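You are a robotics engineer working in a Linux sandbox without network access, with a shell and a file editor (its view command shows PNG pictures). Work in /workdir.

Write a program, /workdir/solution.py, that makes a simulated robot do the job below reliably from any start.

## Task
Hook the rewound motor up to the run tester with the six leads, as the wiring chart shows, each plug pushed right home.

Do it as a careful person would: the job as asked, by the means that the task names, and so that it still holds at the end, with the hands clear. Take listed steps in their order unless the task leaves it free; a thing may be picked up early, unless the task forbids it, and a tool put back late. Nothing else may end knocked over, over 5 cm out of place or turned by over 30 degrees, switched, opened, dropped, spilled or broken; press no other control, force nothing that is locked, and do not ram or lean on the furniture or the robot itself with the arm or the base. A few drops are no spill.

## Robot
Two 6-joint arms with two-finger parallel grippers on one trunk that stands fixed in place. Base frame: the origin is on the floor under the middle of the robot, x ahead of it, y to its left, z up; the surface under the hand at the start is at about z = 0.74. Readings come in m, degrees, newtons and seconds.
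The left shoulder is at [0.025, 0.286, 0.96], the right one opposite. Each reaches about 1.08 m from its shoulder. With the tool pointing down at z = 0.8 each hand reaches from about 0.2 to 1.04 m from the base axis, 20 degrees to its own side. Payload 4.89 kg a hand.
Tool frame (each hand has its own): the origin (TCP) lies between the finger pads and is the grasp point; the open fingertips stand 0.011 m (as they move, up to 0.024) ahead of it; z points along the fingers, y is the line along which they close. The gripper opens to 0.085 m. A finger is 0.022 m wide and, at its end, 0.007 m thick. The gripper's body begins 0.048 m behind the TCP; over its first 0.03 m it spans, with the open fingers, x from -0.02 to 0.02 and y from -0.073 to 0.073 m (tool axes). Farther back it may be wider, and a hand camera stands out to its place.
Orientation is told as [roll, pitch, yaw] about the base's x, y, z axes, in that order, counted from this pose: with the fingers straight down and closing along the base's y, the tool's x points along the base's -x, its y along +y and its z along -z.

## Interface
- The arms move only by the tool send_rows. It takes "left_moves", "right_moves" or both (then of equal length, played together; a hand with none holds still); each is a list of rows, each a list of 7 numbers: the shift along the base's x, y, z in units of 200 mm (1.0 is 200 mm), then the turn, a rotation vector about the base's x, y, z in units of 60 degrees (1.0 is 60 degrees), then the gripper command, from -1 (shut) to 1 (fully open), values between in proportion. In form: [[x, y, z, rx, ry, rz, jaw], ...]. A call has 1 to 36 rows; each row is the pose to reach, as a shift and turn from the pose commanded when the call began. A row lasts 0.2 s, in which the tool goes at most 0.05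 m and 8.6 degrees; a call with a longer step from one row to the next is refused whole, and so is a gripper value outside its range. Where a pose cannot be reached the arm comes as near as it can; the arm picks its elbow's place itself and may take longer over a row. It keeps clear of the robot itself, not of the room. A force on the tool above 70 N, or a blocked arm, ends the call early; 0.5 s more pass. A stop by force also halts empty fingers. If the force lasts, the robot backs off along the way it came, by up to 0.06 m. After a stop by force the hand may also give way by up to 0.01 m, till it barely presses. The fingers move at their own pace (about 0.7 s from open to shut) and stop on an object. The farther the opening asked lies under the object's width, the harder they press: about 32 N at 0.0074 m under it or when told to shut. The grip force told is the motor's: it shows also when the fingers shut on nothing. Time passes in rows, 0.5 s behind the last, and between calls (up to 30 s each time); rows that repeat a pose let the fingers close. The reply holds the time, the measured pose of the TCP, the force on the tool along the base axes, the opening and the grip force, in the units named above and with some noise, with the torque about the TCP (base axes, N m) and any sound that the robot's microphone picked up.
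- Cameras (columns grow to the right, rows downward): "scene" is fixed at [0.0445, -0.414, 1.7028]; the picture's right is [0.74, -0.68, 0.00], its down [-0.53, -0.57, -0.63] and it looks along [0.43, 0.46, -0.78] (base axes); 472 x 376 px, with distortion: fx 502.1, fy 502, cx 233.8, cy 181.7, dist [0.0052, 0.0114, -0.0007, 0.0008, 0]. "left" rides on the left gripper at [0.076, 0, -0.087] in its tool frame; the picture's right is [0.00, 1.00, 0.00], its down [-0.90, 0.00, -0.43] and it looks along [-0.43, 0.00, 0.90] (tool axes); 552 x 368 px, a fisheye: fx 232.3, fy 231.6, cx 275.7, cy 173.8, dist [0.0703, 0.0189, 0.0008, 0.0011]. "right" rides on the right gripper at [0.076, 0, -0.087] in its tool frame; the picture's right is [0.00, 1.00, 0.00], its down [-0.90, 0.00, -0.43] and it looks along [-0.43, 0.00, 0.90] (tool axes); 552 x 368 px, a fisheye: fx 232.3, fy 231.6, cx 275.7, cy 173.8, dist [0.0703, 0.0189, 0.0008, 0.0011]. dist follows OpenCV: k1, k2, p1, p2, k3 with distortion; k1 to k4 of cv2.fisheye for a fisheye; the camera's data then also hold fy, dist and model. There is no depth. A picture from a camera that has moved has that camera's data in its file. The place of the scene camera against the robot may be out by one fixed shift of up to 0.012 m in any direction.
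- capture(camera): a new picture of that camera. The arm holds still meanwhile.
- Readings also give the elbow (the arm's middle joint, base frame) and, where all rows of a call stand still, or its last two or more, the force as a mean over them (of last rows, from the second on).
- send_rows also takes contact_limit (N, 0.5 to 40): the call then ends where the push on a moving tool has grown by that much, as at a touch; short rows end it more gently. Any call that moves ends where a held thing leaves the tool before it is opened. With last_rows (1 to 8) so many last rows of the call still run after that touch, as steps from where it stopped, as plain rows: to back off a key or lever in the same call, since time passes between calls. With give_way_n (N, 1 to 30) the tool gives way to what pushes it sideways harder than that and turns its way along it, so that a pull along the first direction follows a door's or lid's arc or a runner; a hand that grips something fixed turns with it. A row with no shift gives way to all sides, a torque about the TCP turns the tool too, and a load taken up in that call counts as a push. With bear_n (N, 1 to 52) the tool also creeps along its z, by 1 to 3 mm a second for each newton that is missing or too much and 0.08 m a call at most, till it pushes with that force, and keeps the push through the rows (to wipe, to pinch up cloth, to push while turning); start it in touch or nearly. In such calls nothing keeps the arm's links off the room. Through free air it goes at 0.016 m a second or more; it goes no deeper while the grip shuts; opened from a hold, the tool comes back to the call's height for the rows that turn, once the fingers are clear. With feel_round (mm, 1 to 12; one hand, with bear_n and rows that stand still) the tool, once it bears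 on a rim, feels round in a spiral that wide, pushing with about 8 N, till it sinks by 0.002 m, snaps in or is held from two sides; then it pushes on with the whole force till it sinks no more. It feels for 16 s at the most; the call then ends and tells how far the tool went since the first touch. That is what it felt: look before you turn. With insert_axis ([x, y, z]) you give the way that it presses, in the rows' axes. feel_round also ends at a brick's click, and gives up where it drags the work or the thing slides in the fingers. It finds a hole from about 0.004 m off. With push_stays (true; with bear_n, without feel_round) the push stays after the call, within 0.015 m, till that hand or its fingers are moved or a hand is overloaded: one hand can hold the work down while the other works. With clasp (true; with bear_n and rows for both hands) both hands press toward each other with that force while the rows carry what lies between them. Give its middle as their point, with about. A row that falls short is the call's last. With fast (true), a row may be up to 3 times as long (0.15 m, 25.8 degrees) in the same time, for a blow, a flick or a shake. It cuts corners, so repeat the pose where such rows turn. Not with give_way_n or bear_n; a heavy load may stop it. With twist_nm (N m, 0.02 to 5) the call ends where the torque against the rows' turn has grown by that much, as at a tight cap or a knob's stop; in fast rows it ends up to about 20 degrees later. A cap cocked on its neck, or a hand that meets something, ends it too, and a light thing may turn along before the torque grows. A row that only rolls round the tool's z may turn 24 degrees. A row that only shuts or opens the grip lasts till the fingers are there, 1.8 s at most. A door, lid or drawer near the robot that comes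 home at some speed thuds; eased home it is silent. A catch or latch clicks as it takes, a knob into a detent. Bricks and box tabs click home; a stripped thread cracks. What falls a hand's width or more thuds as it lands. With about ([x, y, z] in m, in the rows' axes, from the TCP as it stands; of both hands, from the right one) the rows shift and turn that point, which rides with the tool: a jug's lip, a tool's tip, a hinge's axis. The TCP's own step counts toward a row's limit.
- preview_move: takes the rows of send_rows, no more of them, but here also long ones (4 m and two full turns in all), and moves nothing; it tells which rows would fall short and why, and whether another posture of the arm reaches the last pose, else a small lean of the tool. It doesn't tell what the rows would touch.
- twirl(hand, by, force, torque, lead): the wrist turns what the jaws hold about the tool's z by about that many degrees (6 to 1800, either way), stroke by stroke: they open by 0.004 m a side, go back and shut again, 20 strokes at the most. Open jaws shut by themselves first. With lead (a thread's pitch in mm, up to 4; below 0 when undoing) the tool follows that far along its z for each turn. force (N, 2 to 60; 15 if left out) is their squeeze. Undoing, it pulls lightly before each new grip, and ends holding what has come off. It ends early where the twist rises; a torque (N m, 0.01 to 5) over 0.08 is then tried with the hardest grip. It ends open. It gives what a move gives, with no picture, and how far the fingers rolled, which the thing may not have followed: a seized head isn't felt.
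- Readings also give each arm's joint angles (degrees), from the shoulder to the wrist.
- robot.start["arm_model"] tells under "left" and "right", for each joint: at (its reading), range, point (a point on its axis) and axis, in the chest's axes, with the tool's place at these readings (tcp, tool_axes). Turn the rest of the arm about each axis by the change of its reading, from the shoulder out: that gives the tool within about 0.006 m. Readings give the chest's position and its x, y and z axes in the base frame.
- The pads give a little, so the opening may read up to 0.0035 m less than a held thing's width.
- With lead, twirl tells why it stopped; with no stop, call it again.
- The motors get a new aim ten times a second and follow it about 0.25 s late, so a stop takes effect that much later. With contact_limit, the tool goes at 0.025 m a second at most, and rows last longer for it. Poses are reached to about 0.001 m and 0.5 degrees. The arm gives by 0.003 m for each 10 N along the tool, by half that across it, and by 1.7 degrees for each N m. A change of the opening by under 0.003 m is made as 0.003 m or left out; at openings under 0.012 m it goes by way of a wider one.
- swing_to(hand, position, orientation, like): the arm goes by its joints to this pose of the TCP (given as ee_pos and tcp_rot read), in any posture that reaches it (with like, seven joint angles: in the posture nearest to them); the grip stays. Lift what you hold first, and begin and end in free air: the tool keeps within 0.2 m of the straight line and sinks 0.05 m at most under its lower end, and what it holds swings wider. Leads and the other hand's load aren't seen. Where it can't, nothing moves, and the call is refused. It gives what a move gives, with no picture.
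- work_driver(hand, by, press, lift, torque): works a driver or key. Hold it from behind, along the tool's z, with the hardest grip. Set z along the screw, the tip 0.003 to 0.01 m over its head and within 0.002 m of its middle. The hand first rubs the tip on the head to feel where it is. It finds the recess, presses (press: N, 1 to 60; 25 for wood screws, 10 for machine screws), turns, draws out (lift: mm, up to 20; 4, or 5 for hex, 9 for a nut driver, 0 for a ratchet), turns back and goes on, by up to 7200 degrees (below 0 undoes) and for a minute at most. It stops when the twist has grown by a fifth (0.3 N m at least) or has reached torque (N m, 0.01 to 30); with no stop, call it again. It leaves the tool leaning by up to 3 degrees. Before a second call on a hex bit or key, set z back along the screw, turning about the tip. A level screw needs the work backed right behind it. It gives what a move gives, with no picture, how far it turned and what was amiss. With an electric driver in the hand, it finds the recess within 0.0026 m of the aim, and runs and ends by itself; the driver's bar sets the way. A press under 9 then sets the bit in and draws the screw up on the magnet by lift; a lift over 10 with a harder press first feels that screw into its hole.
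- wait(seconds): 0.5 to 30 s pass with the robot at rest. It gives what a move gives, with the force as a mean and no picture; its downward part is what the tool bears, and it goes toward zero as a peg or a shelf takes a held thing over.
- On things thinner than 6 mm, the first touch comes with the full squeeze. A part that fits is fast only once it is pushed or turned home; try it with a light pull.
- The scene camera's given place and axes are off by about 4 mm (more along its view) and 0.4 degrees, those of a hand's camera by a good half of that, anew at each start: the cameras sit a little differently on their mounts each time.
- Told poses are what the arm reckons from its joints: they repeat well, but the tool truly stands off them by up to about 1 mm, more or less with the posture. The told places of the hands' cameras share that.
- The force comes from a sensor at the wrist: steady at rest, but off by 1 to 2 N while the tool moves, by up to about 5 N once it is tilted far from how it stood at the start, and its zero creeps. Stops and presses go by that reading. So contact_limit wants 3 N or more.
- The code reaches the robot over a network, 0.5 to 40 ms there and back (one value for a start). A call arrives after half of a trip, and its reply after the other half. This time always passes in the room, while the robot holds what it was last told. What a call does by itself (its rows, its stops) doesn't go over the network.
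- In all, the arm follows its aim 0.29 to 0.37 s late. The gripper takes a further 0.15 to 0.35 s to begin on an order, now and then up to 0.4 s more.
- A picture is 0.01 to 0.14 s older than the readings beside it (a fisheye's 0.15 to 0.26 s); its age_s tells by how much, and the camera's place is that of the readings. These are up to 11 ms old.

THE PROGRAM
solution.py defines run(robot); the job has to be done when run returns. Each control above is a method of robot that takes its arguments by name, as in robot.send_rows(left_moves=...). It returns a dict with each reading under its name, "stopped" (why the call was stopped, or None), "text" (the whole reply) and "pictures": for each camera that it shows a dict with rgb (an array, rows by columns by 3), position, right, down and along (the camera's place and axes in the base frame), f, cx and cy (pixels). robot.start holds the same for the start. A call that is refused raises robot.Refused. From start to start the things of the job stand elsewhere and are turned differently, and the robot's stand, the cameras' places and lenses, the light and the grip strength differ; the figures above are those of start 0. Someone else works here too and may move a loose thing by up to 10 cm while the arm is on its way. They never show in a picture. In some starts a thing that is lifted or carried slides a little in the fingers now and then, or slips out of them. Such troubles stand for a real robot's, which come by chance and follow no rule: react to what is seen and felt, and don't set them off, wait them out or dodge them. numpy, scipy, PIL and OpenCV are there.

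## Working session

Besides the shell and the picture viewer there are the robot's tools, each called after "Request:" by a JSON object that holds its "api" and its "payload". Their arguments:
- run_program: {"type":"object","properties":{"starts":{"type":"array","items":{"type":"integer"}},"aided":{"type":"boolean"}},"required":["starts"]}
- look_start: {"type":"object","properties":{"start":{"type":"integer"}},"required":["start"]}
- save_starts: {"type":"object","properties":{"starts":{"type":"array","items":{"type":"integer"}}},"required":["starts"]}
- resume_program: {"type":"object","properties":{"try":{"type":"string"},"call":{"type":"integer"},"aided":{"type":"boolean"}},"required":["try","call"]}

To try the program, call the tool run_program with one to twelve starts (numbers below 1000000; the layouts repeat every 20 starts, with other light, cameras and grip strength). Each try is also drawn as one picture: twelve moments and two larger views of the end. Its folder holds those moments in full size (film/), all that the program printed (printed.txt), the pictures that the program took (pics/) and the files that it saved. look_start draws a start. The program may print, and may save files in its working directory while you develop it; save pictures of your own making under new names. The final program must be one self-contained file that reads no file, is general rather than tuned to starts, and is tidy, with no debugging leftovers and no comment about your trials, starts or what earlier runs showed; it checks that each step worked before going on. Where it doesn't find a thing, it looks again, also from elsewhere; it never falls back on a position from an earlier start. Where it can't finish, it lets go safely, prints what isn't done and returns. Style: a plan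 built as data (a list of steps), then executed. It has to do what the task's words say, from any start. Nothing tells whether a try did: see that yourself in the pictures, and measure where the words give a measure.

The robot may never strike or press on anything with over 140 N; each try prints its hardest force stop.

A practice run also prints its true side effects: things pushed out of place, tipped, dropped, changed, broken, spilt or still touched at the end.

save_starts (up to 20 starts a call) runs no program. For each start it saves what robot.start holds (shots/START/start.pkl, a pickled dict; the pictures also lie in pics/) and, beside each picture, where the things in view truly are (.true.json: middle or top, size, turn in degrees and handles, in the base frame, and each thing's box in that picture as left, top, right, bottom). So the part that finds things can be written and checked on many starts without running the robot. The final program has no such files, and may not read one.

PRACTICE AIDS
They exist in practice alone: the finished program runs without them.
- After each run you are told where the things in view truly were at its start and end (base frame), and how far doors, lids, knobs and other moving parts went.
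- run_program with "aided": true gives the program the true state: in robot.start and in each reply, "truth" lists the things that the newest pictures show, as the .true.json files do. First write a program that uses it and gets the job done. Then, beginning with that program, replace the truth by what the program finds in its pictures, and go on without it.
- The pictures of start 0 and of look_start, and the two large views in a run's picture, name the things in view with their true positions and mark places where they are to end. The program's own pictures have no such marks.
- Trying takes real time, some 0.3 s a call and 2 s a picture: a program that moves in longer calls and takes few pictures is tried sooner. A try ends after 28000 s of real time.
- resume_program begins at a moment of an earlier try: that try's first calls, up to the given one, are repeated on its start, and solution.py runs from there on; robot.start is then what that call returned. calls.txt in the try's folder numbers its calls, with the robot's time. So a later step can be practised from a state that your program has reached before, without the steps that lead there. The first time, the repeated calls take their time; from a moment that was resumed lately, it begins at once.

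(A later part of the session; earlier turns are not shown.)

```bash
cd /workdir; wc -l src/*; ls dev tmp | head -100
```

```text
  125 src/10_head.py
  225 src/20_view.py
  141 src/30_plugs.py
  183 src/40_arm.py
  146 src/50_cell.py
  139 src/55_bench.py
  409 src/60_job.py
   41 src/70_plan.py
 1409 total
dev:
base.py
build.sh
cam.py
crop.py
e1.py
e10.py
e2.py
e3.py
e4.py
e5.py
e6.py
e7.py
e8.py
e9.py
fake.py
hooks.py
ins.py
kin.py
lg.py
load.py
mont.py
mv.py
pm.py
res.py
st.py
sum.py

tmp:
a.py
all.sh
ba.py
f1.py
f2.py
h1.py
h2.py
k1.py
lay.pkl
lay.png
m.png
m2.png
mos.py
n.py
o.py
o1.txt
o2.txt
pl.py
pl2.py
sc0.png
sc1.png
sc2.png
sc3.png
sim.py
sim_diag.py
src_v1
state.py
t1.py
t2.py
t3.py
t4.py
t5.py
t6.py
t7.py
t8.py
tiles.pkl
tr.py
```

```bash
cd /workdir; cat src/10_head.py src/20_view.py
```

```text
"""Hook the motor up to the run tester with the six leads."""
from collections import namedtuple
from itertools import product, takewhile

import cv2
import numpy as np
from scipy.optimize import least_squares
from scipy.spatial.transform import Rotation

# ---------------------------------------------------------------- the things of the job (metres)

TABLE = 0.74
PLUG_RADIUS, PIN, BODY, TAIL = 0.006, 0.016, 0.028, 0.010
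CORD = 0.004
DISC_RADIUS = 0.009
COLOURS = ("red", "yellow", "green", "blue", "white")

# The wiring chart.
Lead = namedtuple("Lead", "colour motor tester")
LEADS = {
    "red": Lead("red", "U", "L1"),
    "yellow": Lead("yellow", "V", "L2"),
    "blue": Lead("blue", "W", "L3"),
    "green": Lead("green", "EARTH", "PE"),
    "first white": Lead("white", "P1", "T1"),
    "second white": Lead("white", "P2", "T2"),
}

# A device's frame: origin amid its sockets, x away from the robot, y to the left.
# Sockets are name: (x, y, colour); boxes are (x from, x to, y from, y to, height).
Model = namedtuple("Model", "height inward sockets boxes")
MODELS = {
    "motor": Model(
        0.1515, (0, 0, -1),
        {"U": (-0.023, 0.042, "red"), "V": (-0.023, 0.0, "yellow"), "W": (-0.023, -0.042, "blue"),
         "EARTH": (0.023, 0.042, "green"), "P1": (0.023, 0.0, "white"), "P2": (0.023, -0.042, "white")},
        ((-0.046, 0.056, -0.067, 0.067, 0.151), (-0.066, 0.072, -0.118, 0.082, 0.125),
         (-0.008, 0.014, 0.082, 0.122, 0.075))),
    "tester": Model(
        0.051, (1, 0, 0),
        {"L1": (0, 0.090, "red"), "L2": (0, 0.054, "yellow"), "L3": (0, 0.018, "blue"),
         "PE": (0, -0.018, "green"), "T1": (0, -0.054, "white"), "T2": (0, -0.090, "white")},
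        ((0.0, 0.14, -0.114, 0.114, 0.12),)),
}

# ---------------------------------------------------------------- geometry

UP = np.array([0.0, 0.0, 1.0])


def unit(v):
    v = np.asarray(v, float)
    return v / np.linalg.norm(v)


def heading(degrees):
    return np.array([np.cos(np.radians(degrees)), np.sin(np.radians(degrees)), 0.0])


def bearing(v):
    return float(np.degrees(np.arctan2(v[1], v[0])))


def wrap(degrees):
    return (degrees + 180.0) % 360.0 - 180.0


def turn(vector):
    """The rotation matrix of a rotation vector in radians."""
    return cv2.Rodrigues(np.asarray(vector, float))[0]


def turn_between(a, b):
    """The rotation vector, in radians, that takes orientation a to orientation b."""
    return Rotation.from_matrix(b @ a.T).as_rotvec()


def tool_frame(z, towards_x):
    z = unit(z)
    x = unit(towards_x - z * (towards_x @ z))
    return np.column_stack([x, np.cross(z, x), z])


class Device:
    """The motor or the tester, standing on the table at (x, y) and turned by yaw degrees."""

    def __init__(self, name, x, y, yaw):
        self.name, self.model = name, MODELS[name]
        self.pose = np.array([x, y, yaw], float)
        self.origin = np.array([x, y, TABLE])
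        self.axes = np.column_stack([heading(yaw), heading(yaw + 90), UP])
        self.inward = self.axes @ self.model.inward
        across = self.axes[:, 1]
        self.face_axes = across, np.cross(self.inward, across)

    def point(self, x, y, height=0.0):
        return self.origin + self.axes @ (x, y, height)

    def socket(self, name):
        x, y, _ = self.model.sockets[name]
        return self.point(x, y, self.model.height)

    def corners(self):
        return [np.array([self.point(x, y, z) for x in b[:2] for y in b[2:4] for z in (0, b[4])])
                for b in self.model.boxes]

    def distance(self, points):
        """The distance of each point from the device's boxes."""
        local = (np.atleast_2d(points) - self.origin) @ self.axes
        gaps = [np.maximum(np.maximum((b[0], b[2], -1) - local, local - (b[1], b[3], b[4])), 0)
                for b in self.model.boxes]
        return np.min([np.linalg.norm(g, axis=1) for g in gaps], axis=0)

    def hides(self, points, eye, margin=0.003):
        """Which of the points the device covers, seen from the eye."""
        local = (points - self.origin) @ self.axes
        sight = (eye - points) @ self.axes + 1e-9
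        hidden = False
        for b in self.model.boxes:
            low = (np.array([b[0], b[2], -1]) - margin - local) / sight
            high = (np.array([b[1], b[3], b[4]]) + margin - local) / sight
            enter, leave = np.minimum(low, high).max(-1), np.maximum(low, high).min(-1)
            hidden = hidden | ((enter < leave) & (leave > 0) & (enter < 1))
        return hidden


# ---------------------------------------------------------------- pictures

class View:
    """A picture and its camera; mount is the camera's measured error (shift, turn) in its own axes."""

    def __init__(self, picture, mount=np.zeros(6), rgb=None):
        self.picture = picture
        told = Rotation.from_matrix(
            np.column_stack([picture["right"], picture["down"], picture["along"]])).as_matrix()
        self.position = np.asarray(picture["position"]) + told @ mount[:3]
        self.axes = told @ turn(mount[3:])
        self.rgb = white_balanced(picture["rgb"]) if rgb is None else rgb

    def remounted(self, mount):
        return View(self.picture, mount, self.rgb)

    def project(self, points):
        p, k = self.picture, self.picture["dist"]
        x, y, z = np.moveaxis((points - self.position) @ self.axes, -1, 0)
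        radius = np.hypot(x, y) + 1e-9
        angle = np.arctan2(radius, z)
        if p["model"] == "fisheye":
            s = angle ** 2
            bent = angle * (1 + s * (k[0] + s * (k[1] + s * (k[2] + s * k[3]))))
        else:
            flat = np.tan(np.minimum(angle, 1.2))
            bent = flat * (1 + flat ** 2 * (k[0] + flat ** 2 * k[1]))
        return np.stack([p["cx"] + p["f"] * bent * x / radius, p["cy"] + p["fy"] * bent * y / radius], -1)

    def sample(self, points):
        """The colours at a two-dimensional array of points; black outside the picture."""
        pixels = self.project(points).astype(np.float32)
        return np.maximum(cv2.remap(self.rgb, pixels[..., 0], pixels[..., 1], cv2.INTER_CUBIC), 0)


class Grid:
    """A level raster: rows run along x, columns along y."""

    def __init__(self, x_range, y_range, z, step):
        self.xs, self.ys = np.arange(*x_range, step), np.arange(*y_range, step)
        self.z, self.step, self.shape = z, step, (len(self.xs), len(self.ys))

    def points(self):
        x, y = np.meshgrid(self.xs, self.ys, indexing="ij")
        return np.stack([x, y, np.full_like(x, self.z)], -1)

    def pixel(self, points):
        points = np.asarray(points)
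        return np.stack([points[..., 1] - self.ys[0], points[..., 0] - self.xs[0]], -1) / self.step

    def point(self, column, row):
        return np.array([self.xs[0] + row * self.step, self.ys[0] + column * self.step, self.z])

    def read(self, image, points):
        pixels = self.pixel(points).astype(np.float32)
        flat = pixels.reshape(-1, pixels.shape[-2], 2)
        return cv2.remap(image, flat[..., 0], flat[..., 1], cv2.INTER_LINEAR).reshape(pixels.shape[:-1])

    def blur(self, image, width):
        return cv2.GaussianBlur(image, (0, 0), width / self.step)

    def disc(self, diameter):
        size = int(diameter / self.step) | 1
        return cv2.getStructuringElement(cv2.MORPH_ELLIPSE, (size, size))


def white_balanced(rgb):
    """The picture scaled so that its many grey surfaces come out neutral."""
    rgb = rgb.astype(np.float32)
    pixels = rgb[::3, ::3].reshape(-1, 3)
    pixels = pixels[(pixels.min(1) > 70) & (pixels.max(1) < 245)]
    gain = np.ones(3, np.float32)
    for tolerance in (0.25, 0.14, 0.09):
        scaled = pixels * gain
        grey = pixels[np.ptp(scaled, axis=1) < tolerance * scaled.max(1)]
        if len(grey) > 100:
            gain = np.median(grey.mean(1, keepdims=True) / grey, axis=0).astype(np.float32)
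    return rgb * gain


def tints(rgb):
    """How strongly each pixel shows each of the leads' four hues, about 1 for the pure hue."""
    r, g, b = np.moveaxis(rgb, -1, 0)
    top = np.maximum(np.maximum(r, g), b) + 20
    return {"red": (r - g - 1.5 * np.abs(g - b)) / top / 0.45,
            "yellow": (g - b - 0.8 * np.abs(r - g)) / top / 0.42,
            "green": (g - np.maximum(r, b)) / top / 0.32,
            "blue": np.minimum((b - r) / 0.58, (b - g) / 0.36) / top}


# ---------------------------------------------------------------- finding the devices

def search_device(name, views):
    """Likely places of a device, best first, from the pattern of its coloured sockets."""
    model = MODELS[name]
    grid = Grid((0.3, 1.0), (-0.55, 0.6), TABLE + model.height, 0.003)
    points = grid.points()
    maps = {colour: 0 for colour in COLOURS[:4]}
    for view in views:
        for colour, tint in tints(view.sample(points)).items():
            tint = np.clip(tint, 0, 1)
            spot = grid.blur(tint, 0.004) - grid.blur(tint, 0.013)
            maps[colour] = maps[colour] + cv2.dilate(np.clip(spot, 0, 0.35), grid.disc(0.009))
    found = []
    for yaw in range(-45, 46, 3):
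        device, score = Device(name, 0, 0, yaw), 0
        for socket, (_, _, colour) in model.sockets.items():
            if colour != "white":
                shift = np.rint(device.socket(socket)[:2] / grid.step).astype(int)
                score = score + np.sqrt(np.roll(maps[colour], tuple(-shift), (0, 1)))
        row, column = np.unravel_index(np.argmax(score), score.shape)
        found.append((score[row, column], Device(name, *grid.point(column, row)[:2], yaw)))
    best = []
    for _, device in sorted(found, key=lambda f: -f[0]):
        if all(np.linalg.norm(device.origin - other.origin) > 0.02 for other in best):
            best.append(device)
    return best[:3]


def find_disc(view, device, socket, reach):
    """The pixel of a socket's centre, from the round edge of its disc, or None."""
    centre, (u, v) = device.socket(socket), device.face_axes
    sight = view.position - centre
    if -sight @ device.inward < 0.17 * np.linalg.norm(sight):
        return None
    step, half = 0.0004, int((reach + 0.015) / 0.0004)
    ticks = np.arange(-half, half + 1) * step
    patch = view.sample(centre + ticks[None, :, None] * u + ticks[:, None, None] * v)
    patch = cv2.GaussianBlur(patch, (0, 0), 1.0)
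    angles = np.linspace(0, 2 * np.pi, 40, endpoint=False)
    spokes = np.column_stack([np.cos(angles), np.sin(angles)])
    colour = device.model.sockets[socket][2]
    if colour != "white":
        image = np.clip(tints(patch)[colour], 0, 1.3)
    else:
        image = patch.min(-1) / (np.percentile(patch.min(-1), 95) + 1)

    def along_spokes(places, radii):
        at = (places[:, None, None] + radii[None, None, :, None] / step * spokes[None, :, None]).astype(np.float32)
        flat = at.reshape(len(places), -1, 2)
        return cv2.remap(image, flat[..., 0], flat[..., 1], cv2.INTER_LINEAR).reshape(at.shape[:-1])

    offsets = np.arange(-reach, reach + 1e-6, 0.0008) / step
    places = half + np.stack(np.meshgrid(offsets, offsets), -1).reshape(-1, 2)
    faint = colour == "white" and device.name == "tester"
    if faint:
        rings = along_spokes(places, np.array([0.001, 0.006]))
        scores = np.sort(rings[..., 1], axis=1)[:, 8] - rings[..., 0].mean(1)
    else:
        rings = along_spokes(places, DISC_RADIUS + np.array([-0.002, 0.002]))
        scores = np.minimum(rings[..., 0] - rings[..., 1], 0.5).mean(1)
    place = places[np.argmax(scores)]
    if scores.max() < 0.15:
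        return None
    radii = np.arange(0.0005, 0.006, 0.0002) if faint else np.arange(0.0062, 0.012, 0.0002)
    for _ in range(2):
        slope = np.gradient(along_spokes(place[None], radii)[0], axis=1) * (1 if faint else -1)
        weights = np.maximum(slope - 0.5 * slope.max(1, keepdims=True), 0) + 1e-9
        edge = weights @ radii / weights.sum(1)
        sharp = slope.max(1) > 0.25 * np.percentile(slope.max(1), 75)
        if sharp.sum() < 24:
            return None
        terms = np.column_stack([spokes, np.ones(len(spokes))])[sharp]
        fit = least_squares(lambda c: (terms @ c - edge[sharp]) / 0.0003, [0, 0, np.median(edge)], loss="cauchy")
        place = place + fit.x[:2] / step
    if (np.abs(fit.fun) < 2).sum() < 24 or abs(fit.x[2] - (0.0026 if faint else DISC_RADIUS)) > 0.0012:
        return None
    x, y = (place - half) * step
    return view.project(centre + x * u + y * v)


def find_discs(view, device, reach):
    """(view, socket, pixel) for each socket whose disc shows within reach of its expected place."""
    found = [(view, socket, find_disc(view, device, socket, reach)) for socket in device.model.sockets]
    return [f for f in found if f[2] is not None]


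def misfit(device, sightings):
    return np.array([view.project(device.socket(socket)) - pixel for view, socket, pixel in sightings])


def fit_device(device, sightings, stiffness=0.02):
    """The device where the sightings put it, and the number of sightings that agree."""
    if not sightings:
        return device, 0

    def residuals(pose):
        drift = (pose - device.pose) * (1000, 1000, 1) * stiffness
        return np.r_[misfit(Device(device.name, *pose), sightings).ravel(), drift]

    pose = least_squares(residuals, device.pose, x_scale=(0.001, 0.001, 1), loss="soft_l1").x
    pose = least_squares(residuals, pose, x_scale=(0.001, 0.001, 1), loss="cauchy").x
    fitted = Device(device.name, *pose)
    return fitted, int((np.linalg.norm(misfit(fitted, sightings), axis=1) < 3).sum())


def locate_device(name, views):
    """The device as found in these views without any earlier knowledge, or None."""
    fits = [fit_device(guess, [s for view in views for s in find_discs(view, guess, 0.009)])
            for guess in search_device(name, views)]
    device, agreeing = max(fits, key=lambda fit: fit[1])
    return device if agreeing >= 4 else None


def calibrate(devices, sightings):
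    """The cameras' mount errors and the devices' places that fit (side, device name, sighting) best."""
    sides, names = ("left", "right"), list(devices)

    def unpack(values):
        return (dict(zip(sides, values[:12].reshape(2, 6))),
                {name: Device(name, *pose) for name, pose in zip(names, values[12:].reshape(-1, 3))})

    def residuals(values):
        mounts, placed = unpack(values)
        views = {view: view.remounted(mounts[side]) for side, view in {(s[0], s[2][0]) for s in sightings}}
        errors = [views[view].project(placed[name].socket(socket)) - pixel
                  for _, name, (view, socket, pixel) in sightings]
        return np.r_[np.ravel(errors) / 0.6, values[:12] / np.tile([0.002] * 3 + [0.004] * 3, 2)]

    values = np.r_[np.zeros(12), np.ravel([devices[name].pose for name in names])]
    scale = np.r_[np.full(12, 0.001), np.tile([0.001, 0.001, 0.3], len(names))]
    for loss in ("soft_l1", "cauchy"):
        values = least_squares(residuals, values, x_scale=scale, loss=loss, f_scale=1.5).x
    return unpack(values)
```

```bash
cd /workdir; cat src/30_plugs.py src/40_arm.py
```

```text
# ---------------------------------------------------------------- finding plugs and cords

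# A lying plug: the middle of its body, the way its pin points, and how well it matched.
Plug = namedtuple("Plug", "colour centre azimuth score")


def distinct(plugs, apart):
    """The best of the sightings, each plug once."""
    kept = []
    for plug in sorted(plugs, key=lambda plug: -plug.score):
        offsets = [(plug.centre - other.centre) @ np.array([heading(other.azimuth) / 2, heading(other.azimuth + 90)]).T
                   for other in kept]
        if all(np.linalg.norm(offset) > apart for offset in offsets):
            kept.append(plug)
    return kept


def plug_outline():
    """Sample points round a plug (along and across, from its body's middle), and how far it covers each."""
    along, across = (a.ravel() for a in np.meshgrid(np.arange(-12, 11) * 0.002, np.arange(-8, 9) * 0.00125))
    off_pin = (along < BODY / 2) | (np.abs(across) > 0.003)
    along, across = along[off_pin], across[off_pin]

    def box(back, front, half_width):
        inside = np.minimum(np.minimum(along - back, front - along), half_width - np.abs(across))
        return np.clip(0.5 + inside / 0.0035, 0, 1)

    return along, across, np.maximum(box(-BODY / 2, BODY / 2, PLUG_RADIUS), box(-1, 0, 0.0035))


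ALONG, ACROSS, COVER = plug_outline()
SPINE = (np.abs(ALONG) < 0.011) & (np.abs(ACROSS) < 0.002)
FLANKS = [(np.abs(ALONG) < 0.011) & (np.abs(ACROSS - side) < 0.0005) for side in (-0.00375, 0.00375)]


class Flat:
    """A view laid flat at the height of a lying plug, with a map of each lead colour."""

    def __init__(self, view, centre, half, devices, step=0.001, z=TABLE + PLUG_RADIUS):
        self.view = view
        self.grid = grid = Grid((centre[0] - half, centre[0] + half), (centre[1] - half, centre[1] + half), z, step)
        points = grid.points()
        self.rgb = view.sample(points)
        self.seen = cv2.resize(self.in_sight(points[1::3, 1::3], devices).astype(np.uint8), grid.shape[::-1]) > 0
        white, self.bench = self.whiteness()
        self.maps = {"white": white}
        for colour, tint in tints(self.rgb).items():
            tint = np.clip(tint, 0, 1) * self.seen
            self.maps[colour] = tint - cv2.morphologyEx(grid.blur(tint, 0.001), cv2.MORPH_OPEN, grid.disc(0.035))
        self.busy = (np.max(list(self.maps.values()), axis=0) > 0.45).astype(np.float32)

    def in_sight(self, points, devices):
        """Which of the points show in the picture, covered neither by the gripper nor by a device."""
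        column, row = np.moveaxis(self.view.project(points) - (self.view.picture["cx"], self.view.picture["cy"]), -1, 0)
        sight = points - self.view.position
        seen = ((row > 3 - self.view.picture["cy"]) & (row < 14 + 0.45 * np.maximum(np.abs(column) - 60, 0))
                & (np.hypot(column, row) < 260) & (-sight[..., 2] > 0.58 * np.linalg.norm(sight, axis=-1)))
        for device in devices:
            seen &= ~device.hides(points, self.view.position)
        return seen

    def whiteness(self):
        """How white each place is against the bench round it, and where the bench is."""
        light = self.rgb.min(-1)
        grey = self.seen & (np.ptp(self.rgb, axis=-1) < 0.14 * light)
        if grey.sum() < 100:
            return np.zeros_like(light), grey
        grey &= light > 0.5 * np.median(light[grey])
        share = self.grid.blur(grey.astype(np.float32), 0.012)
        filled = np.where(grey, light, self.grid.blur(light * grey, 0.012) / (share + 1e-9))
        ground = cv2.medianBlur(np.clip(filled, 0, 255).astype(np.uint8), int(0.05 / self.grid.step) | 1) + np.float32(0)
        span = np.maximum(np.minimum(0.4 * ground, 0.75 * (250 - ground)), 25)
        bench = share > 0.4 * self.grid.blur(self.seen.astype(np.float32), 0.012)
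        return np.clip((light - ground) / span, 0, 1.2) * (bench & self.seen), bench

    def match(self, colour, poses):
        """How well a plug at each pose (x, y, azimuth) explains the colour's map, up to 1."""
        x, y, angle = poses[:, :1], poses[:, 1:2], np.radians(poses[:, 2:])
        points = np.stack([x + ALONG * np.cos(angle) - ACROSS * np.sin(angle),
                           y + ALONG * np.sin(angle) + ACROSS * np.cos(angle)], -1)
        values = self.grid.read(self.maps[colour], points)
        flanks = np.minimum(*(values[:, flank].mean(1) for flank in FLANKS))
        stoutness = flanks / np.maximum(values[:, SPINE].mean(1), 0.7)
        values -= values.mean(1, keepdims=True)
        likeness = values @ unit(COVER - COVER.mean()) / np.sqrt((values ** 2).sum(1) + 0.005 * len(COVER))
        return likeness * np.clip(stoutness / 0.7, 0.1, 1)

    def refine(self, colour, pose):
        moves = np.stack(np.meshgrid(*[(-1, 0, 1)] * 3), -1).reshape(-1, 3)
        for size in (2, 2, 1, 1, 1, 0.5, 0.5, 0.25, 0.25):
            poses = pose + moves * size * (0.001, 0.001, 3)
            scores = self.match(colour, poses)
            pose = poses[np.argmax(scores)]
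        return pose, scores.max()

    def cord_behind(self, colour, pose):
        """How plainly a cord leaves the tail of a plug at that pose."""
        tail = np.r_[pose[:2], 0] - heading(pose[2]) * (BODY / 2 + TAIL / 2)
        rays = np.array([tail - np.outer(np.arange(0.008, 0.026, 0.003), heading(pose[2] + bend))
                         for bend in range(-30, 31, 5)])
        return np.minimum(self.grid.read(self.maps[colour], rays), 0.5).mean(1).max() / 0.5

    def plugs(self, colour):
        """The lying plugs of that colour, best first."""
        grid, found = self.grid, []
        solid = grid.blur(self.maps[colour], 0.003)
        peaks = (solid > 0.3) & (solid == cv2.dilate(solid, grid.disc(0.012))) & self.bench
        rows, columns = np.nonzero(peaks)
        shifts = np.arange(-3, 4) * 0.003
        trials = np.stack(np.meshgrid(shifts, shifts, np.arange(0, 360, 15)), -1).reshape(-1, 3)
        for i in np.argsort(-solid[rows, columns])[:24]:
            poses = trials + np.r_[grid.point(columns[i], rows[i])[:2], 0]
            scores = self.match(colour, poses)
            if scores.max() < 0.5:
                continue
            along_best = np.abs(wrap(poses[:, 2] - poses[np.argmax(scores), 2])) < 90
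            for way in (along_best, ~along_best):
                pose, score = self.refine(colour, poses[np.argmax(scores * way)])
                score *= 0.75 + 0.25 * self.cord_behind(colour, pose)
                found.append(Plug(colour, np.r_[pose[:2], grid.z], wrap(pose[2]), float(score)))
        return distinct([plug for plug in found if plug.score > 0.65], 0.01)

    def shows(self, point):
        """Whether the point and the bench close round it are in the view."""
        ring = point + 0.03 * np.array([heading(angle) for angle in range(0, 360, 45)])
        return self.grid.read(self.seen.astype(np.float32), ring).min() > 0.5

    def clutter(self, plug, hold, skew, opening):
        """How much lies where the fingers would come down beside the plug, and their best shift sideways."""
        ahead, across = heading(plug.azimuth + skew), heading(plug.azimuth + skew + 90)
        spot = plug.centre + (BODY / 2 - hold.back) * heading(plug.azimuth)
        reach = opening / 2 + 0.009
        u, v = (a.reshape(-1, 1) for a in np.meshgrid(np.arange(-0.009, 0.0091, 0.0015), np.arange(-reach, reach, 0.001)))
        amounts = []
        for aside in (0, -0.002, 0.002):
            points = spot + u * ahead + (v + aside) * across
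            beside = np.abs((points - plug.centre) @ heading(plug.azimuth + 90)) > PLUG_RADIUS + 0.0025
            amounts.append((self.grid.read(self.busy, points[beside]).sum() / 50 + 20 * abs(aside), aside))
        return min(amounts)

# ---------------------------------------------------------------- the arms

JOINTS = [0, 1, 3, 4, 5, 6]
TOOL_DOWN = np.diag([-1.0, 1.0, -1.0])
FULL_OPENING = 0.085
CAMERA = np.array([0.076, 0.0, -0.087])
FINGER_CORNER = np.array([-0.011, 0.0, 0.0235])
# Balls (x, y, z, radius) that cover the nearly shut gripper; the first FINGER_BALLS are its fingertips.
FINGER_BALLS = 4
GRIPPER = np.array(
    [(0, s * y, z, r) for y, z, r in ((0.008, 0.012, 0.012), (0.012, -0.010, 0.014), (0.026, -0.027, 0.015),
                                      (0.040, -0.044, 0.014), (0.053, -0.062, 0.015), (0.028, -0.072, 0.024))
     for s in (-1, 1)]
    + [(0, 0, -0.10, 0.04), (0, 0, -0.14, 0.04), (0, 0, -0.18, 0.043), (0, 0, -0.242, 0.06),
       (0.083, 0, -0.102, 0.028), (0.05, 0, -0.12, 0.015)])

Pose = namedtuple("Pose", "position rotation")


def shifted(pose, shift):
    return Pose(pose.position + shift, pose.rotation)


def yawed(rotation, degrees):
    return turn(np.radians(degrees) * UP) @ rotation


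class Kinematics:
    """One arm's joints, kept in the posture family that it starts in and away from its singular poses."""

    def __init__(self, start, side):
        model, chest = start["arm_model"][side], np.array(start["chest position"])
        self.home = np.radians(model["at"])[JOINTS]
        self.limits = np.radians(model["range"])[JOINTS]
        self.limits[2, 0], self.limits[4] = np.radians(18), np.radians((18, 162))
        self.points = np.array(model["point"])[JOINTS] + chest
        self.axes = np.array([unit(model["axis"][j]) for j in JOINTS])
        self.tool = Pose(np.array(model["tcp"]) + chest,
                         Rotation.from_matrix(np.array(model["tool_axes"]).T).as_matrix())

    def forward(self, joints):
        """The tool's pose, and a point on and the direction of each joint's axis."""
        rotation, shift, points, axes = np.eye(3), np.zeros(3), np.empty((6, 3)), np.empty((6, 3))
        for i, change in enumerate(joints - self.home):
            points[i], axes[i] = rotation @ self.points[i] + shift, rotation @ self.axes[i]
            rotation = rotation @ turn(self.axes[i] * change)
            shift = points[i] - rotation @ self.points[i]
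        return Pose(rotation @ self.tool.position + shift, rotation @ self.tool.rotation), points, axes

    def inverse(self, pose, near=None):
        """The joints that reach the pose inside their ranges, or None."""
        joints = np.array(self.home if near is None else near)
        for _ in range(40):
            now, points, axes = self.forward(joints)
            error = np.r_[pose.position - now.position, 0.3 * cv2.Rodrigues(pose.rotation @ now.rotation.T)[0][:, 0]]
            if np.linalg.norm(error) < 2e-4:
                if near is None:
                    joints[5] = np.radians(wrap(np.degrees(joints[5])))
                return joints if self.slack(joints) > (3 if near is None else 0.5) else None
            jacobian = np.vstack([np.cross(axes, now.position - points).T, 0.3 * axes.T])
            change = np.linalg.solve(jacobian.T @ jacobian + 1e-4 * np.eye(6), jacobian.T @ error)
            joints += change * min(1, 0.5 / np.abs(change).max())
        return None

    def slack(self, joints):
        """How many degrees the tightest joint has left."""
        return np.degrees(np.minimum(joints - self.limits[:, 0], self.limits[:, 1] - joints).min())

    def outward(self, position):
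        """The level direction in which the arm points when its wrist is at the position."""
        offset = (self.tool.position - self.points[0]) @ self.axes[1] * np.sign(self.axes[1][1])
        reach = (position - self.points[0])[:2]
        return heading(bearing(reach) - np.degrees(np.arcsin(offset / max(np.linalg.norm(reach), 0.2))))

    def balls(self, joints):
        """Balls (x, y, z, radius) that cover the gripper and the arm."""
        pose, points, axes = self.forward(joints)
        gripper = np.column_stack([pose.position + GRIPPER[:, :3] @ pose.rotation.T, GRIPPER[:, 3]])
        upper_end = points[2] + axes[1] * ((points[1] - points[2]) @ axes[1])
        links = [(points[1], upper_end, 0.07, 5), (points[2], points[3], 0.06, 7), (points[3], points[4], 0.06, 3)]
        return np.vstack([gripper] + [np.column_stack([np.linspace(a, b, n), np.full(n, radius)])
                                      for a, b, radius, n in links])


class Hand:
    """One arm: what it was last told and what it last read."""

    def __init__(self, robot, side):
        self.side, self.arm = side, Kinematics(robot.start, side)
        self.mount = np.zeros(6)
        self.hold, self.lead, self.way_back = None, None, []
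        self.read(robot.start)
        self.idle = self.force
        self.pose, self.jaw = self.measured, 2 * min(self.opening / FULL_OPENING, 1) - 1

    def read(self, reply):
        side = self.side
        rotation = Rotation.from_euler("xyz", reply[side + "_tcp_rot"], degrees=True).as_matrix() @ TOOL_DOWN
        self.measured = Pose(np.array(reply[side + "_ee_pos"]), rotation)
        self.joints = np.radians(reply[side + "_joint angles"])[JOINTS]
        self.force = np.array(reply[side + "_ft_force"])
        self.opening = reply[side + "_opening"]

    def set_opening(self, opening):
        self.jaw = 2 * opening / FULL_OPENING - 1

    def rows(self, poses):
        """The rows of one call along the poses; they end short of half a turn."""
        rows = [[*((pose.position - self.pose.position) / 0.2).tolist(),
                 *(np.degrees(turn_between(self.pose.rotation, pose.rotation)) / 60).tolist(), float(self.jaw)]
                for pose in poses]
        return list(takewhile(lambda row: np.linalg.norm(row[3:6]) < 2.8, rows))

    def tip(self):
        return self.measured.position + self.measured.rotation @ self.hold.tip


def between(a, b, share):
    return Pose(a.position + (b.position - a.position) * share,
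                turn(turn_between(a.rotation, b.rotation) * share) @ a.rotation)


def paced(poses, step=0.04, angle=8.0):
    """Evenly spaced rows along a line of poses, none longer than step metres or angle degrees."""
    marks = np.cumsum([0] + [max(np.linalg.norm(b.position - a.position) / step,
                                 np.degrees(np.linalg.norm(turn_between(a.rotation, b.rotation))) / angle, 1e-6)
                             for a, b in zip(poses, poses[1:])])
    places = np.interp(np.linspace(0, marks[-1], int(np.ceil(marks[-1])) + 1)[1:], marks, np.arange(len(poses)))
    firsts = np.minimum(places.astype(int), len(poses) - 2)
    return [between(poses[i], poses[i + 1], place - i) for i, place in zip(firsts, places)]


def turning(points, first, last, yaw):
    """Poses along the points that go from the first orientation to the last by way of that yaw."""
    marks = np.cumsum([0, *(np.linalg.norm(np.diff(points, axis=0), axis=1) + 1e-6)])
    rest = turn_between(first, yawed(last, -yaw))
    places = np.union1d(marks, np.linspace(0, marks[-1], 13))
    return [Pose(np.array([np.interp(place, marks, axis) for axis in np.transpose(points)]),
                 yawed(turn(rest * place / marks[-1]) @ first, yaw * place / marks[-1])) for place in places]


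def facing(azimuth, tilt):
    """The tool leaning tilt degrees from straight down, its fingers and its camera towards the azimuth."""
    ahead, tilt = heading(azimuth), np.radians(tilt)
    return tool_frame(ahead * np.sin(tilt) - UP * np.cos(tilt), ahead)


def viewpoint(target, distance, rotation):
    """The pose from which the hand's camera sees the target in the part of the picture free of fingers."""
    return Pose(target - rotation @ (CAMERA + distance * np.array([-0.21, 0, 0.98])), rotation)


class Hold:
    """How a plug sits in the fingers: their tilt, and their lowest corner's place behind its front and over its foot."""

    def __init__(self, tilt, back, lift=0.0007):
        self.tilt, self.back, self.lift = tilt, back, lift
        self.pin = np.array([np.cos(np.radians(tilt)), 0, np.sin(np.radians(tilt))])
        self.under = np.array([-self.pin[2], 0, self.pin[0]])
        self.tip = FINGER_CORNER - (PLUG_RADIUS - lift) * self.under + (back + PIN) * self.pin

    def from_behind(self):
        """The hold on the plug's tail, with the fingers' front corners just behind its body."""
        ahead, _, above = -2 * FINGER_CORNER[0] * self.pin
        return Hold(self.tilt, BODY + 0.002 + ahead, PLUG_RADIUS - 0.001 - above)

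    def lying(self, plug, skew=0.0, aside=0.0):
        """The tool's pose, fingertips on the bench, about a lying plug."""
        rotation = facing(plug.azimuth + skew, self.tilt)
        spot = plug.centre + (BODY / 2 - self.back) * heading(plug.azimuth) + aside * rotation[:, 1]
        return Pose(np.r_[spot[:2], TABLE] - rotation @ FINGER_CORNER, rotation)

    def azimuth(self, rotation):
        """The way the pin points, or would point if it were pitched up level."""
        return bearing(rotation @ (self.pin - self.under))

    def entering(self, device, socket, spin, depth=0.0):
        """The tool's pose, spun about the pin by spin degrees, with the pin that deep in the socket."""
        upright = device.axes[:, 0] if abs(device.inward[2]) > 0.5 else -UP
        under = turn(np.radians(spin) * device.inward) @ upright
        rotation = tool_frame(self.pin[2] * device.inward + self.pin[0] * under, device.inward)
        return Pose(device.socket(socket) + depth * device.inward - rotation @ self.tip, rotation)
```

```bash
cd /workdir; cat src/50_cell.py src/55_bench.py
```

```text
# ---------------------------------------------------------------- moving about the bench

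TRUNK_RADIUS = 0.13
PARKING = {"left": (0.27, 0.44, 1.3), "right": (0.34, -0.62, 1.24)}


class Setback(Exception):
    """A step did not work this time."""


class Cell:
    """Both hands, what is known to stand on the bench, and safe moves among it."""

    def __init__(self, robot):
        self.robot = robot
        self.hands = {side: Hand(robot, side) for side in ("left", "right")}
        self.devices = {}
        self.plugged = set()
        self.snapped = False

    def other(self, hand):
        return self.hands["right" if hand.side == "left" else "left"]

    def middle(self):
        return np.mean([device.origin for device in self.devices.values()], axis=0)

    def look(self, hand):
        return View(self.robot.capture(camera=hand.side)["pictures"][hand.side], hand.mount)

    def play(self, paths, **options):
        """Send each hand along its rows of poses, in as many calls as that takes; returns the last reply."""
        count, first = max(len(path) for path in paths.values()), 0
        while first < count:
            parts = {hand: [path[min(i, len(path) - 1)] for i in range(first, min(first + 36, count))]
                     for hand, path in paths.items()}
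            rows = {hand: hand.rows(part) for hand, part in parts.items()}
            size = min(len(hand_rows) for hand_rows in rows.values())
            reply = self.robot.send_rows(**{hand.side + "_moves": rows[hand][:size] for hand in rows}, **options)
            self.snapped |= "snap" in reply["text"]
            for hand in self.hands.values():
                hand.read(reply)
            short = reply["stopped"] or "bear_n" in options or "as far as the arm can" in reply["text"]
            for hand, part in parts.items():
                hand.pose = hand.measured if short else part[size - 1]
            first = count if short else first + size
        return reply

    def move(self, hand, *poses, step=0.04, rest=0, **options):
        """Move straight through the poses and stay there for rest more rows."""
        return self.play({hand: paced([hand.pose, *poses], step) + [poses[-1]] * rest}, **options)

    def set_fingers(self, hand, opening):
        hand.set_opening(opening)
        return self.play({hand: [hand.pose]})

    def clearance(self, hand, joints, others=None, fingers=True, cords=False):
        """The least gap between the arm and the room, the devices, the plugs in them and the other arm's balls."""
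        balls = hand.arm.balls(joints)
        centres, radii = balls[:, :3], balls[:, 3]
        gaps = [centres[FINGER_BALLS:, 2] - radii[FINGER_BALLS:] - TABLE,
                (np.hypot(centres[:, 0], centres[:, 1]) - radii - TRUNK_RADIUS)[:len(GRIPPER)]]
        if others is not None:
            gaps.append((np.linalg.norm(centres[:, None] - others[:, :3], axis=2) - others[:, 3]).min(1) - radii - 0.02)
        if len(self.devices) == len(MODELS):
            x, y, z = (centres - self.middle()).T
            chart = np.column_stack([0.17 + 0.25 * np.maximum(z - 0.1, 0) - x, np.abs(y) - 0.28, z - 0.48])
            gaps += [np.linalg.norm(np.maximum(chart, 0), axis=1) - radii, 0.675 - y - radii, 0.45 - x - radii]
        if not fingers:
            centres, radii = centres[FINGER_BALLS:], radii[FINGER_BALLS:]
        elif hand.hold:
            tool = hand.arm.forward(joints)[0]
            centres, radii = np.vstack([centres, tool.position + tool.rotation @ hand.hold.tip]), np.r_[radii, 0.008]
        gaps += [device.distance(centres) - radii for device in self.devices.values()]
        for name, socket in self.plugged:
            device = self.devices[name]
            for out, radius in [(0.008, 0.007), (0.022, 0.007), (0.034, 0.005)] + [(0.055, 0.025)] * cords:
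                gaps.append(np.linalg.norm(centres - device.socket(socket) + out * device.inward, axis=1)
                            - radii - radius)
        return min(gap.min() for gap in gaps)

    def room_at(self, hand, *poses, **options):
        """The least clearance at a few poses close together; minus one where one of them is out of reach."""
        joints, room = None, np.inf
        for pose in poses:
            joints = hand.arm.inverse(pose, joints)
            if joints is None or hand.arm.slack(joints) < 3.5:
                return -1.0
            room = min(room, self.clearance(hand, joints, **options))
        return room

    def clearest(self, hand, lines):
        """The first line of poses that keeps clear of everything, or else one that only brushes past cords."""
        other = self.other(hand)
        others, best, best_gap = other.arm.balls(other.joints), None, -np.inf
        for line in lines:
            gaps, joints = [self.clearance(hand, hand.joints, others, cords=True)], hand.joints
            for pose in line:
                joints = hand.arm.inverse(pose, joints)
                if joints is None:
                    break
                gaps.append(self.clearance(hand, joints, others, cords=True))
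            else:
                wanted = np.full(len(gaps), 0.015)
                wanted[:4] = np.minimum(wanted[:4], gaps[0] - 0.002)
                wanted[-4:] = np.minimum(wanted[-4:], gaps[-1] - 0.002)
                gap = min(gaps - wanted)
                if gap >= 0:
                    return line
                if gap > best_gap:
                    best, best_gap = line, gap
        if best_gap < -0.014:
            raise Setback("there is no clear way for the %s hand" % hand.side)
        return best

    def routes(self, hand, goal, height):
        """Lines of poses to the goal that cross at that height or more, drawn in where the arm is stretched."""
        start, first, last = hand.pose, hand.joints, hand.arm.inverse(goal)
        if last is None:
            return
        shares = np.linspace(0, 1, 13)
        rotations = [hand.arm.forward(first + (last - first) * share)[0].rotation for share in shares]
        rotations[0], rotations[-1] = start.rotation, goal.rotation
        for slant, (rise, bow) in product((0, 0.7), ((0, 0), (0.04, 0), (0.02, 0.06), (0.08, 0), (0.08, 0.08), (0.13, 0),
                                                     (0.13, 0.12), (0.2, 0), (0.2, 0.12), (0.28, 0.06), (0.1, -0.08))):
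            a, b = (p + max(height + rise - p[2], 0) * (UP - slant * hand.arm.outward(p))
                    for p in (start.position, goal.position))
            crossing = [Pose(a + (b - a) * share + np.sin(np.pi * share) * np.array([-bow, 0, rise / 2]), rotation)
                        for share, rotation in zip(shares, rotations)]
            yield [between(start, crossing[0], 0.5), *crossing, between(crossing[-1], goal, 0.5), goal]

    def travel(self, goals, height=TABLE + 0.1, rest=2):
        """Take each hand to its goal by a clear route."""
        paths = {hand: paced([hand.pose, *self.clearest(hand, self.routes(hand, goal, height))]) + [goal] * rest
                 for hand, goal in goals.items()}
        reply = self.play(paths)
        for hand, goal in goals.items():
            if reply["stopped"] or np.linalg.norm(hand.measured.position - goal.position) > 0.01:
                raise Setback("the %s hand did not arrive" % hand.side)
            if rest:
                hand.pose = hand.measured

    def park(self, hand):
        goal = Pose(np.array(PARKING[hand.side]), facing(180, 0))
        if np.linalg.norm(hand.pose.position - goal.position) > 0.02:
            self.travel({hand: goal}, height=TABLE + 0.25, rest=0)


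# ---------------------------------------------------------------- keeping track of what lies on the bench

NARROW = 0.021
GROUND = Grid((0.1, 1.0), (-0.8, 0.8), TABLE + PLUG_RADIUS, 0.005)
# Where to look for a lost plug, from the point midway between the devices.
SWEEP = ((-0.13, -0.44), (-0.15, -0.24), (-0.15, -0.04), (-0.15, 0.16), (0.05, -0.42), (-0.15, 0.36), (0.04, 0.4),
         (0.02, 0.0))


class Bench(Cell):
    """Looking: where the devices stand and where the leads lie."""

    def __init__(self, robot):
        super().__init__(robot)
        self.loose = {lead: [] for lead in LEADS}
        self.last_seen = {}
        self.lying = {colour: np.zeros(GROUND.shape, bool) for colour in COLOURS}

    def survey(self):
        """Find both devices, measure how the hands' cameras sit, and note where the leads lie."""
        for hand in self.hands.values():
            hand.set_opening(NARROW)
        views = []
        for x, y in ((0.46, 0.21), (0.62, 0.27), (0.78, 0.21), (0.40, 0.4), (0.62, 0.16)):
            self.travel({hand: Pose(np.array([x, y * side, 1.04]), facing(180, 0))
                         for hand, side in zip(self.hands.values(), (1, -1))})
            views += [(hand.side, self.look(hand)) for hand in self.hands.values()]
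            found = {name: locate_device(name, [view for _, view in views]) for name in MODELS if len(views) > 2}
            if found and all(found.values()):
                break
        else:
            raise Setback("the motor or the tester is not to be seen")
        self.devices, overviews = found, list(views)
        for hand in self.hands.values():
            views += [(hand.side, view) for view in self.circle_devices(hand)]
        mounts, self.devices = calibrate(self.devices, [
            (side, name, sighting) for side, view in views for name, device in self.devices.items()
            for sighting in find_discs(view, device, 0.009)])
        for side, mount in mounts.items():
            self.hands[side].mount = mount
        log("mounts", mounts, {n: d.pose for n, d in self.devices.items()})
        flats = [Flat(view.remounted(mounts[side]), view.position, 0.36, self.devices.values())
                 for side, view in overviews]
        for flat in reversed(flats):
            self.note_cords(flat)
        self.sort_plugs(flats)
        log("loose", {k: [(p.centre[:2], round(p.azimuth), round(p.score, 2)) for p in v] for k, v in self.loose.items()})

    def circle_devices(self, hand):
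        """Close views of both devices from several sides."""
        motor, tester = self.devices["motor"], self.devices["tester"]
        panel, face = motor.point(0, 0, motor.model.height), tester.point(-0.06, 0, tester.model.height)
        side = 1 if hand.side == "left" else -1
        stations = [(face, 0.17, tester.pose[2], 40), (face, 0.2, tester.pose[2] + 60 * side, 25),
                    (panel, 0.17, 30 * side, 12), (panel, 0.17, 100 * side, 12), (panel, 0.18, 180, 5)]
        self.park(self.other(hand))
        for target, distance, azimuth, tilt in stations:
            pose = viewpoint(target, distance, facing(azimuth, tilt))
            if self.room_at(hand, pose) > 0.02:
                self.travel({hand: pose})
                yield self.look(hand)

    def on_bench(self, plug):
        x, y, _ = plug.centre - self.middle()
        return -0.32 < x < 0.17 and abs(y) < 0.66

    def sort_plugs(self, flats):
        """Give each lead the plugs of its colour that lie together; of like leads, the right one comes first."""
        for colour in COLOURS:
            plugs = distinct([plug for flat in flats for plug in flat.plugs(colour) if self.on_bench(plug)], 0.011)
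            leads, groups = [lead for lead in LEADS if LEADS[lead].colour == colour], []
            while plugs and len(groups) < len(leads):
                near = [np.linalg.norm(plug.centre - plugs[0].centre) < 0.15 for plug in plugs]
                groups.append([plug for plug, close in zip(plugs, near) if close][:2])
                plugs = [plug for plug, close in zip(plugs, near) if not close]
            self.loose.update(zip(leads, sorted(groups, key=lambda group: group[0].centre[1])))

    def note_cords(self, flat):
        points = GROUND.points()
        seen = flat.grid.read(flat.seen.astype(np.float32), points) > 0.9
        for colour, lying in self.lying.items():
            lying[seen] = flat.grid.read(cv2.dilate(flat.maps[colour], flat.grid.disc(0.005)), points)[seen] > 0.5

    def note_plugs(self, lead, flat):
        """Bring the lead's known loose plugs up to date with a view; returns those that it shows."""
        eye, colour = flat.view.position, LEADS[lead].colour
        taken = [self.devices[name].socket(socket) - 0.016 * self.devices[name].inward for name, socket in self.plugged
                 if MODELS[name].sockets[socket][2] == colour]
        taken += [plug.centre for other in LEADS if other != lead for plug in self.loose[other] if plug.colour == colour]
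        shown = [plug for plug in flat.plugs(colour) if self.on_bench(plug) and plug.score > 0.75
                 and all(np.linalg.norm(np.cross(unit(plug.centre - eye), point - eye)) > 0.018 for point in taken)]
        unseen = [plug for plug in self.loose[lead] if not flat.shows(plug.centre)]
        self.loose[lead] = distinct(shown + unseen, 0.011)[:2 - len(self.plugged_ends(lead))]
        log("shown", lead, [(p.centre[:2], round(p.azimuth), round(p.score, 2)) for p in flat.plugs(colour)])
        return [plug for plug in self.loose[lead] if any(plug is other for other in shown)]

    def plugged_ends(self, lead):
        return [name for name in MODELS if (name, getattr(LEADS[lead], name)) in self.plugged]

    def vantage(self, hand, point, azimuth):
        """A pose from which the hand sees the point from straight above, or None."""
        poses = (viewpoint(point, distance, facing(azimuth + change, 12))
                 for change in (0, 30, -30, 60, -60, 100, -100, 140, -140, 180) for distance in (0.23, 0.28, 0.34))
        return next((pose for pose in poses if self.room_at(hand, pose, cords=True) > 0.02), None)

    def inspect(self, hand, point, azimuth):
        """A flat view of the bench round the point."""
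        pose = self.vantage(hand, point, azimuth)
        if pose is None:
            raise Setback("a place on the bench cannot be looked at")
        self.park(self.other(hand))
        self.travel({hand: pose}, height=pose.position[2])
        flat = Flat(self.look(hand), point, 0.16, self.devices.values())
        self.note_cords(flat)
        return flat

    def search(self, lead):
        """Look for the lead's loose plugs where it was last seen, then all over the bench."""
        places = [self.middle() + (x, y, PLUG_RADIUS) for x, y in SWEEP]
        if lead in self.last_seen:
            last = np.r_[self.last_seen[lead][:2], GROUND.z]
            places = [last] + sorted(places, key=lambda place: np.linalg.norm(place - last))
        for azimuth in (0, 90):
            for place in places:
                hands = [hand for hand in reversed(self.hands.values()) if self.vantage(hand, place, azimuth)]
                if hands and self.note_plugs(lead, self.inspect(hands[0], place, azimuth)):
                    return
        raise Setback("no loose plug of the lead is to be seen")

    def recheck(self, hand, name):
        """Correct a device's place by what the hand sees of its free sockets now."""
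        view, device = self.look(hand), self.devices[name]
        sightings = [sighting for sighting in find_discs(view, device, 0.009) if (name, sighting[1]) not in self.plugged]
        fitted, agreeing = fit_device(device, sightings, 0.5)
        log("recheck", name, [s[1] for s in sightings], agreeing, (fitted.pose - device.pose) * (1000, 1000, 1))
        if agreeing:
            self.devices[name] = fitted
```

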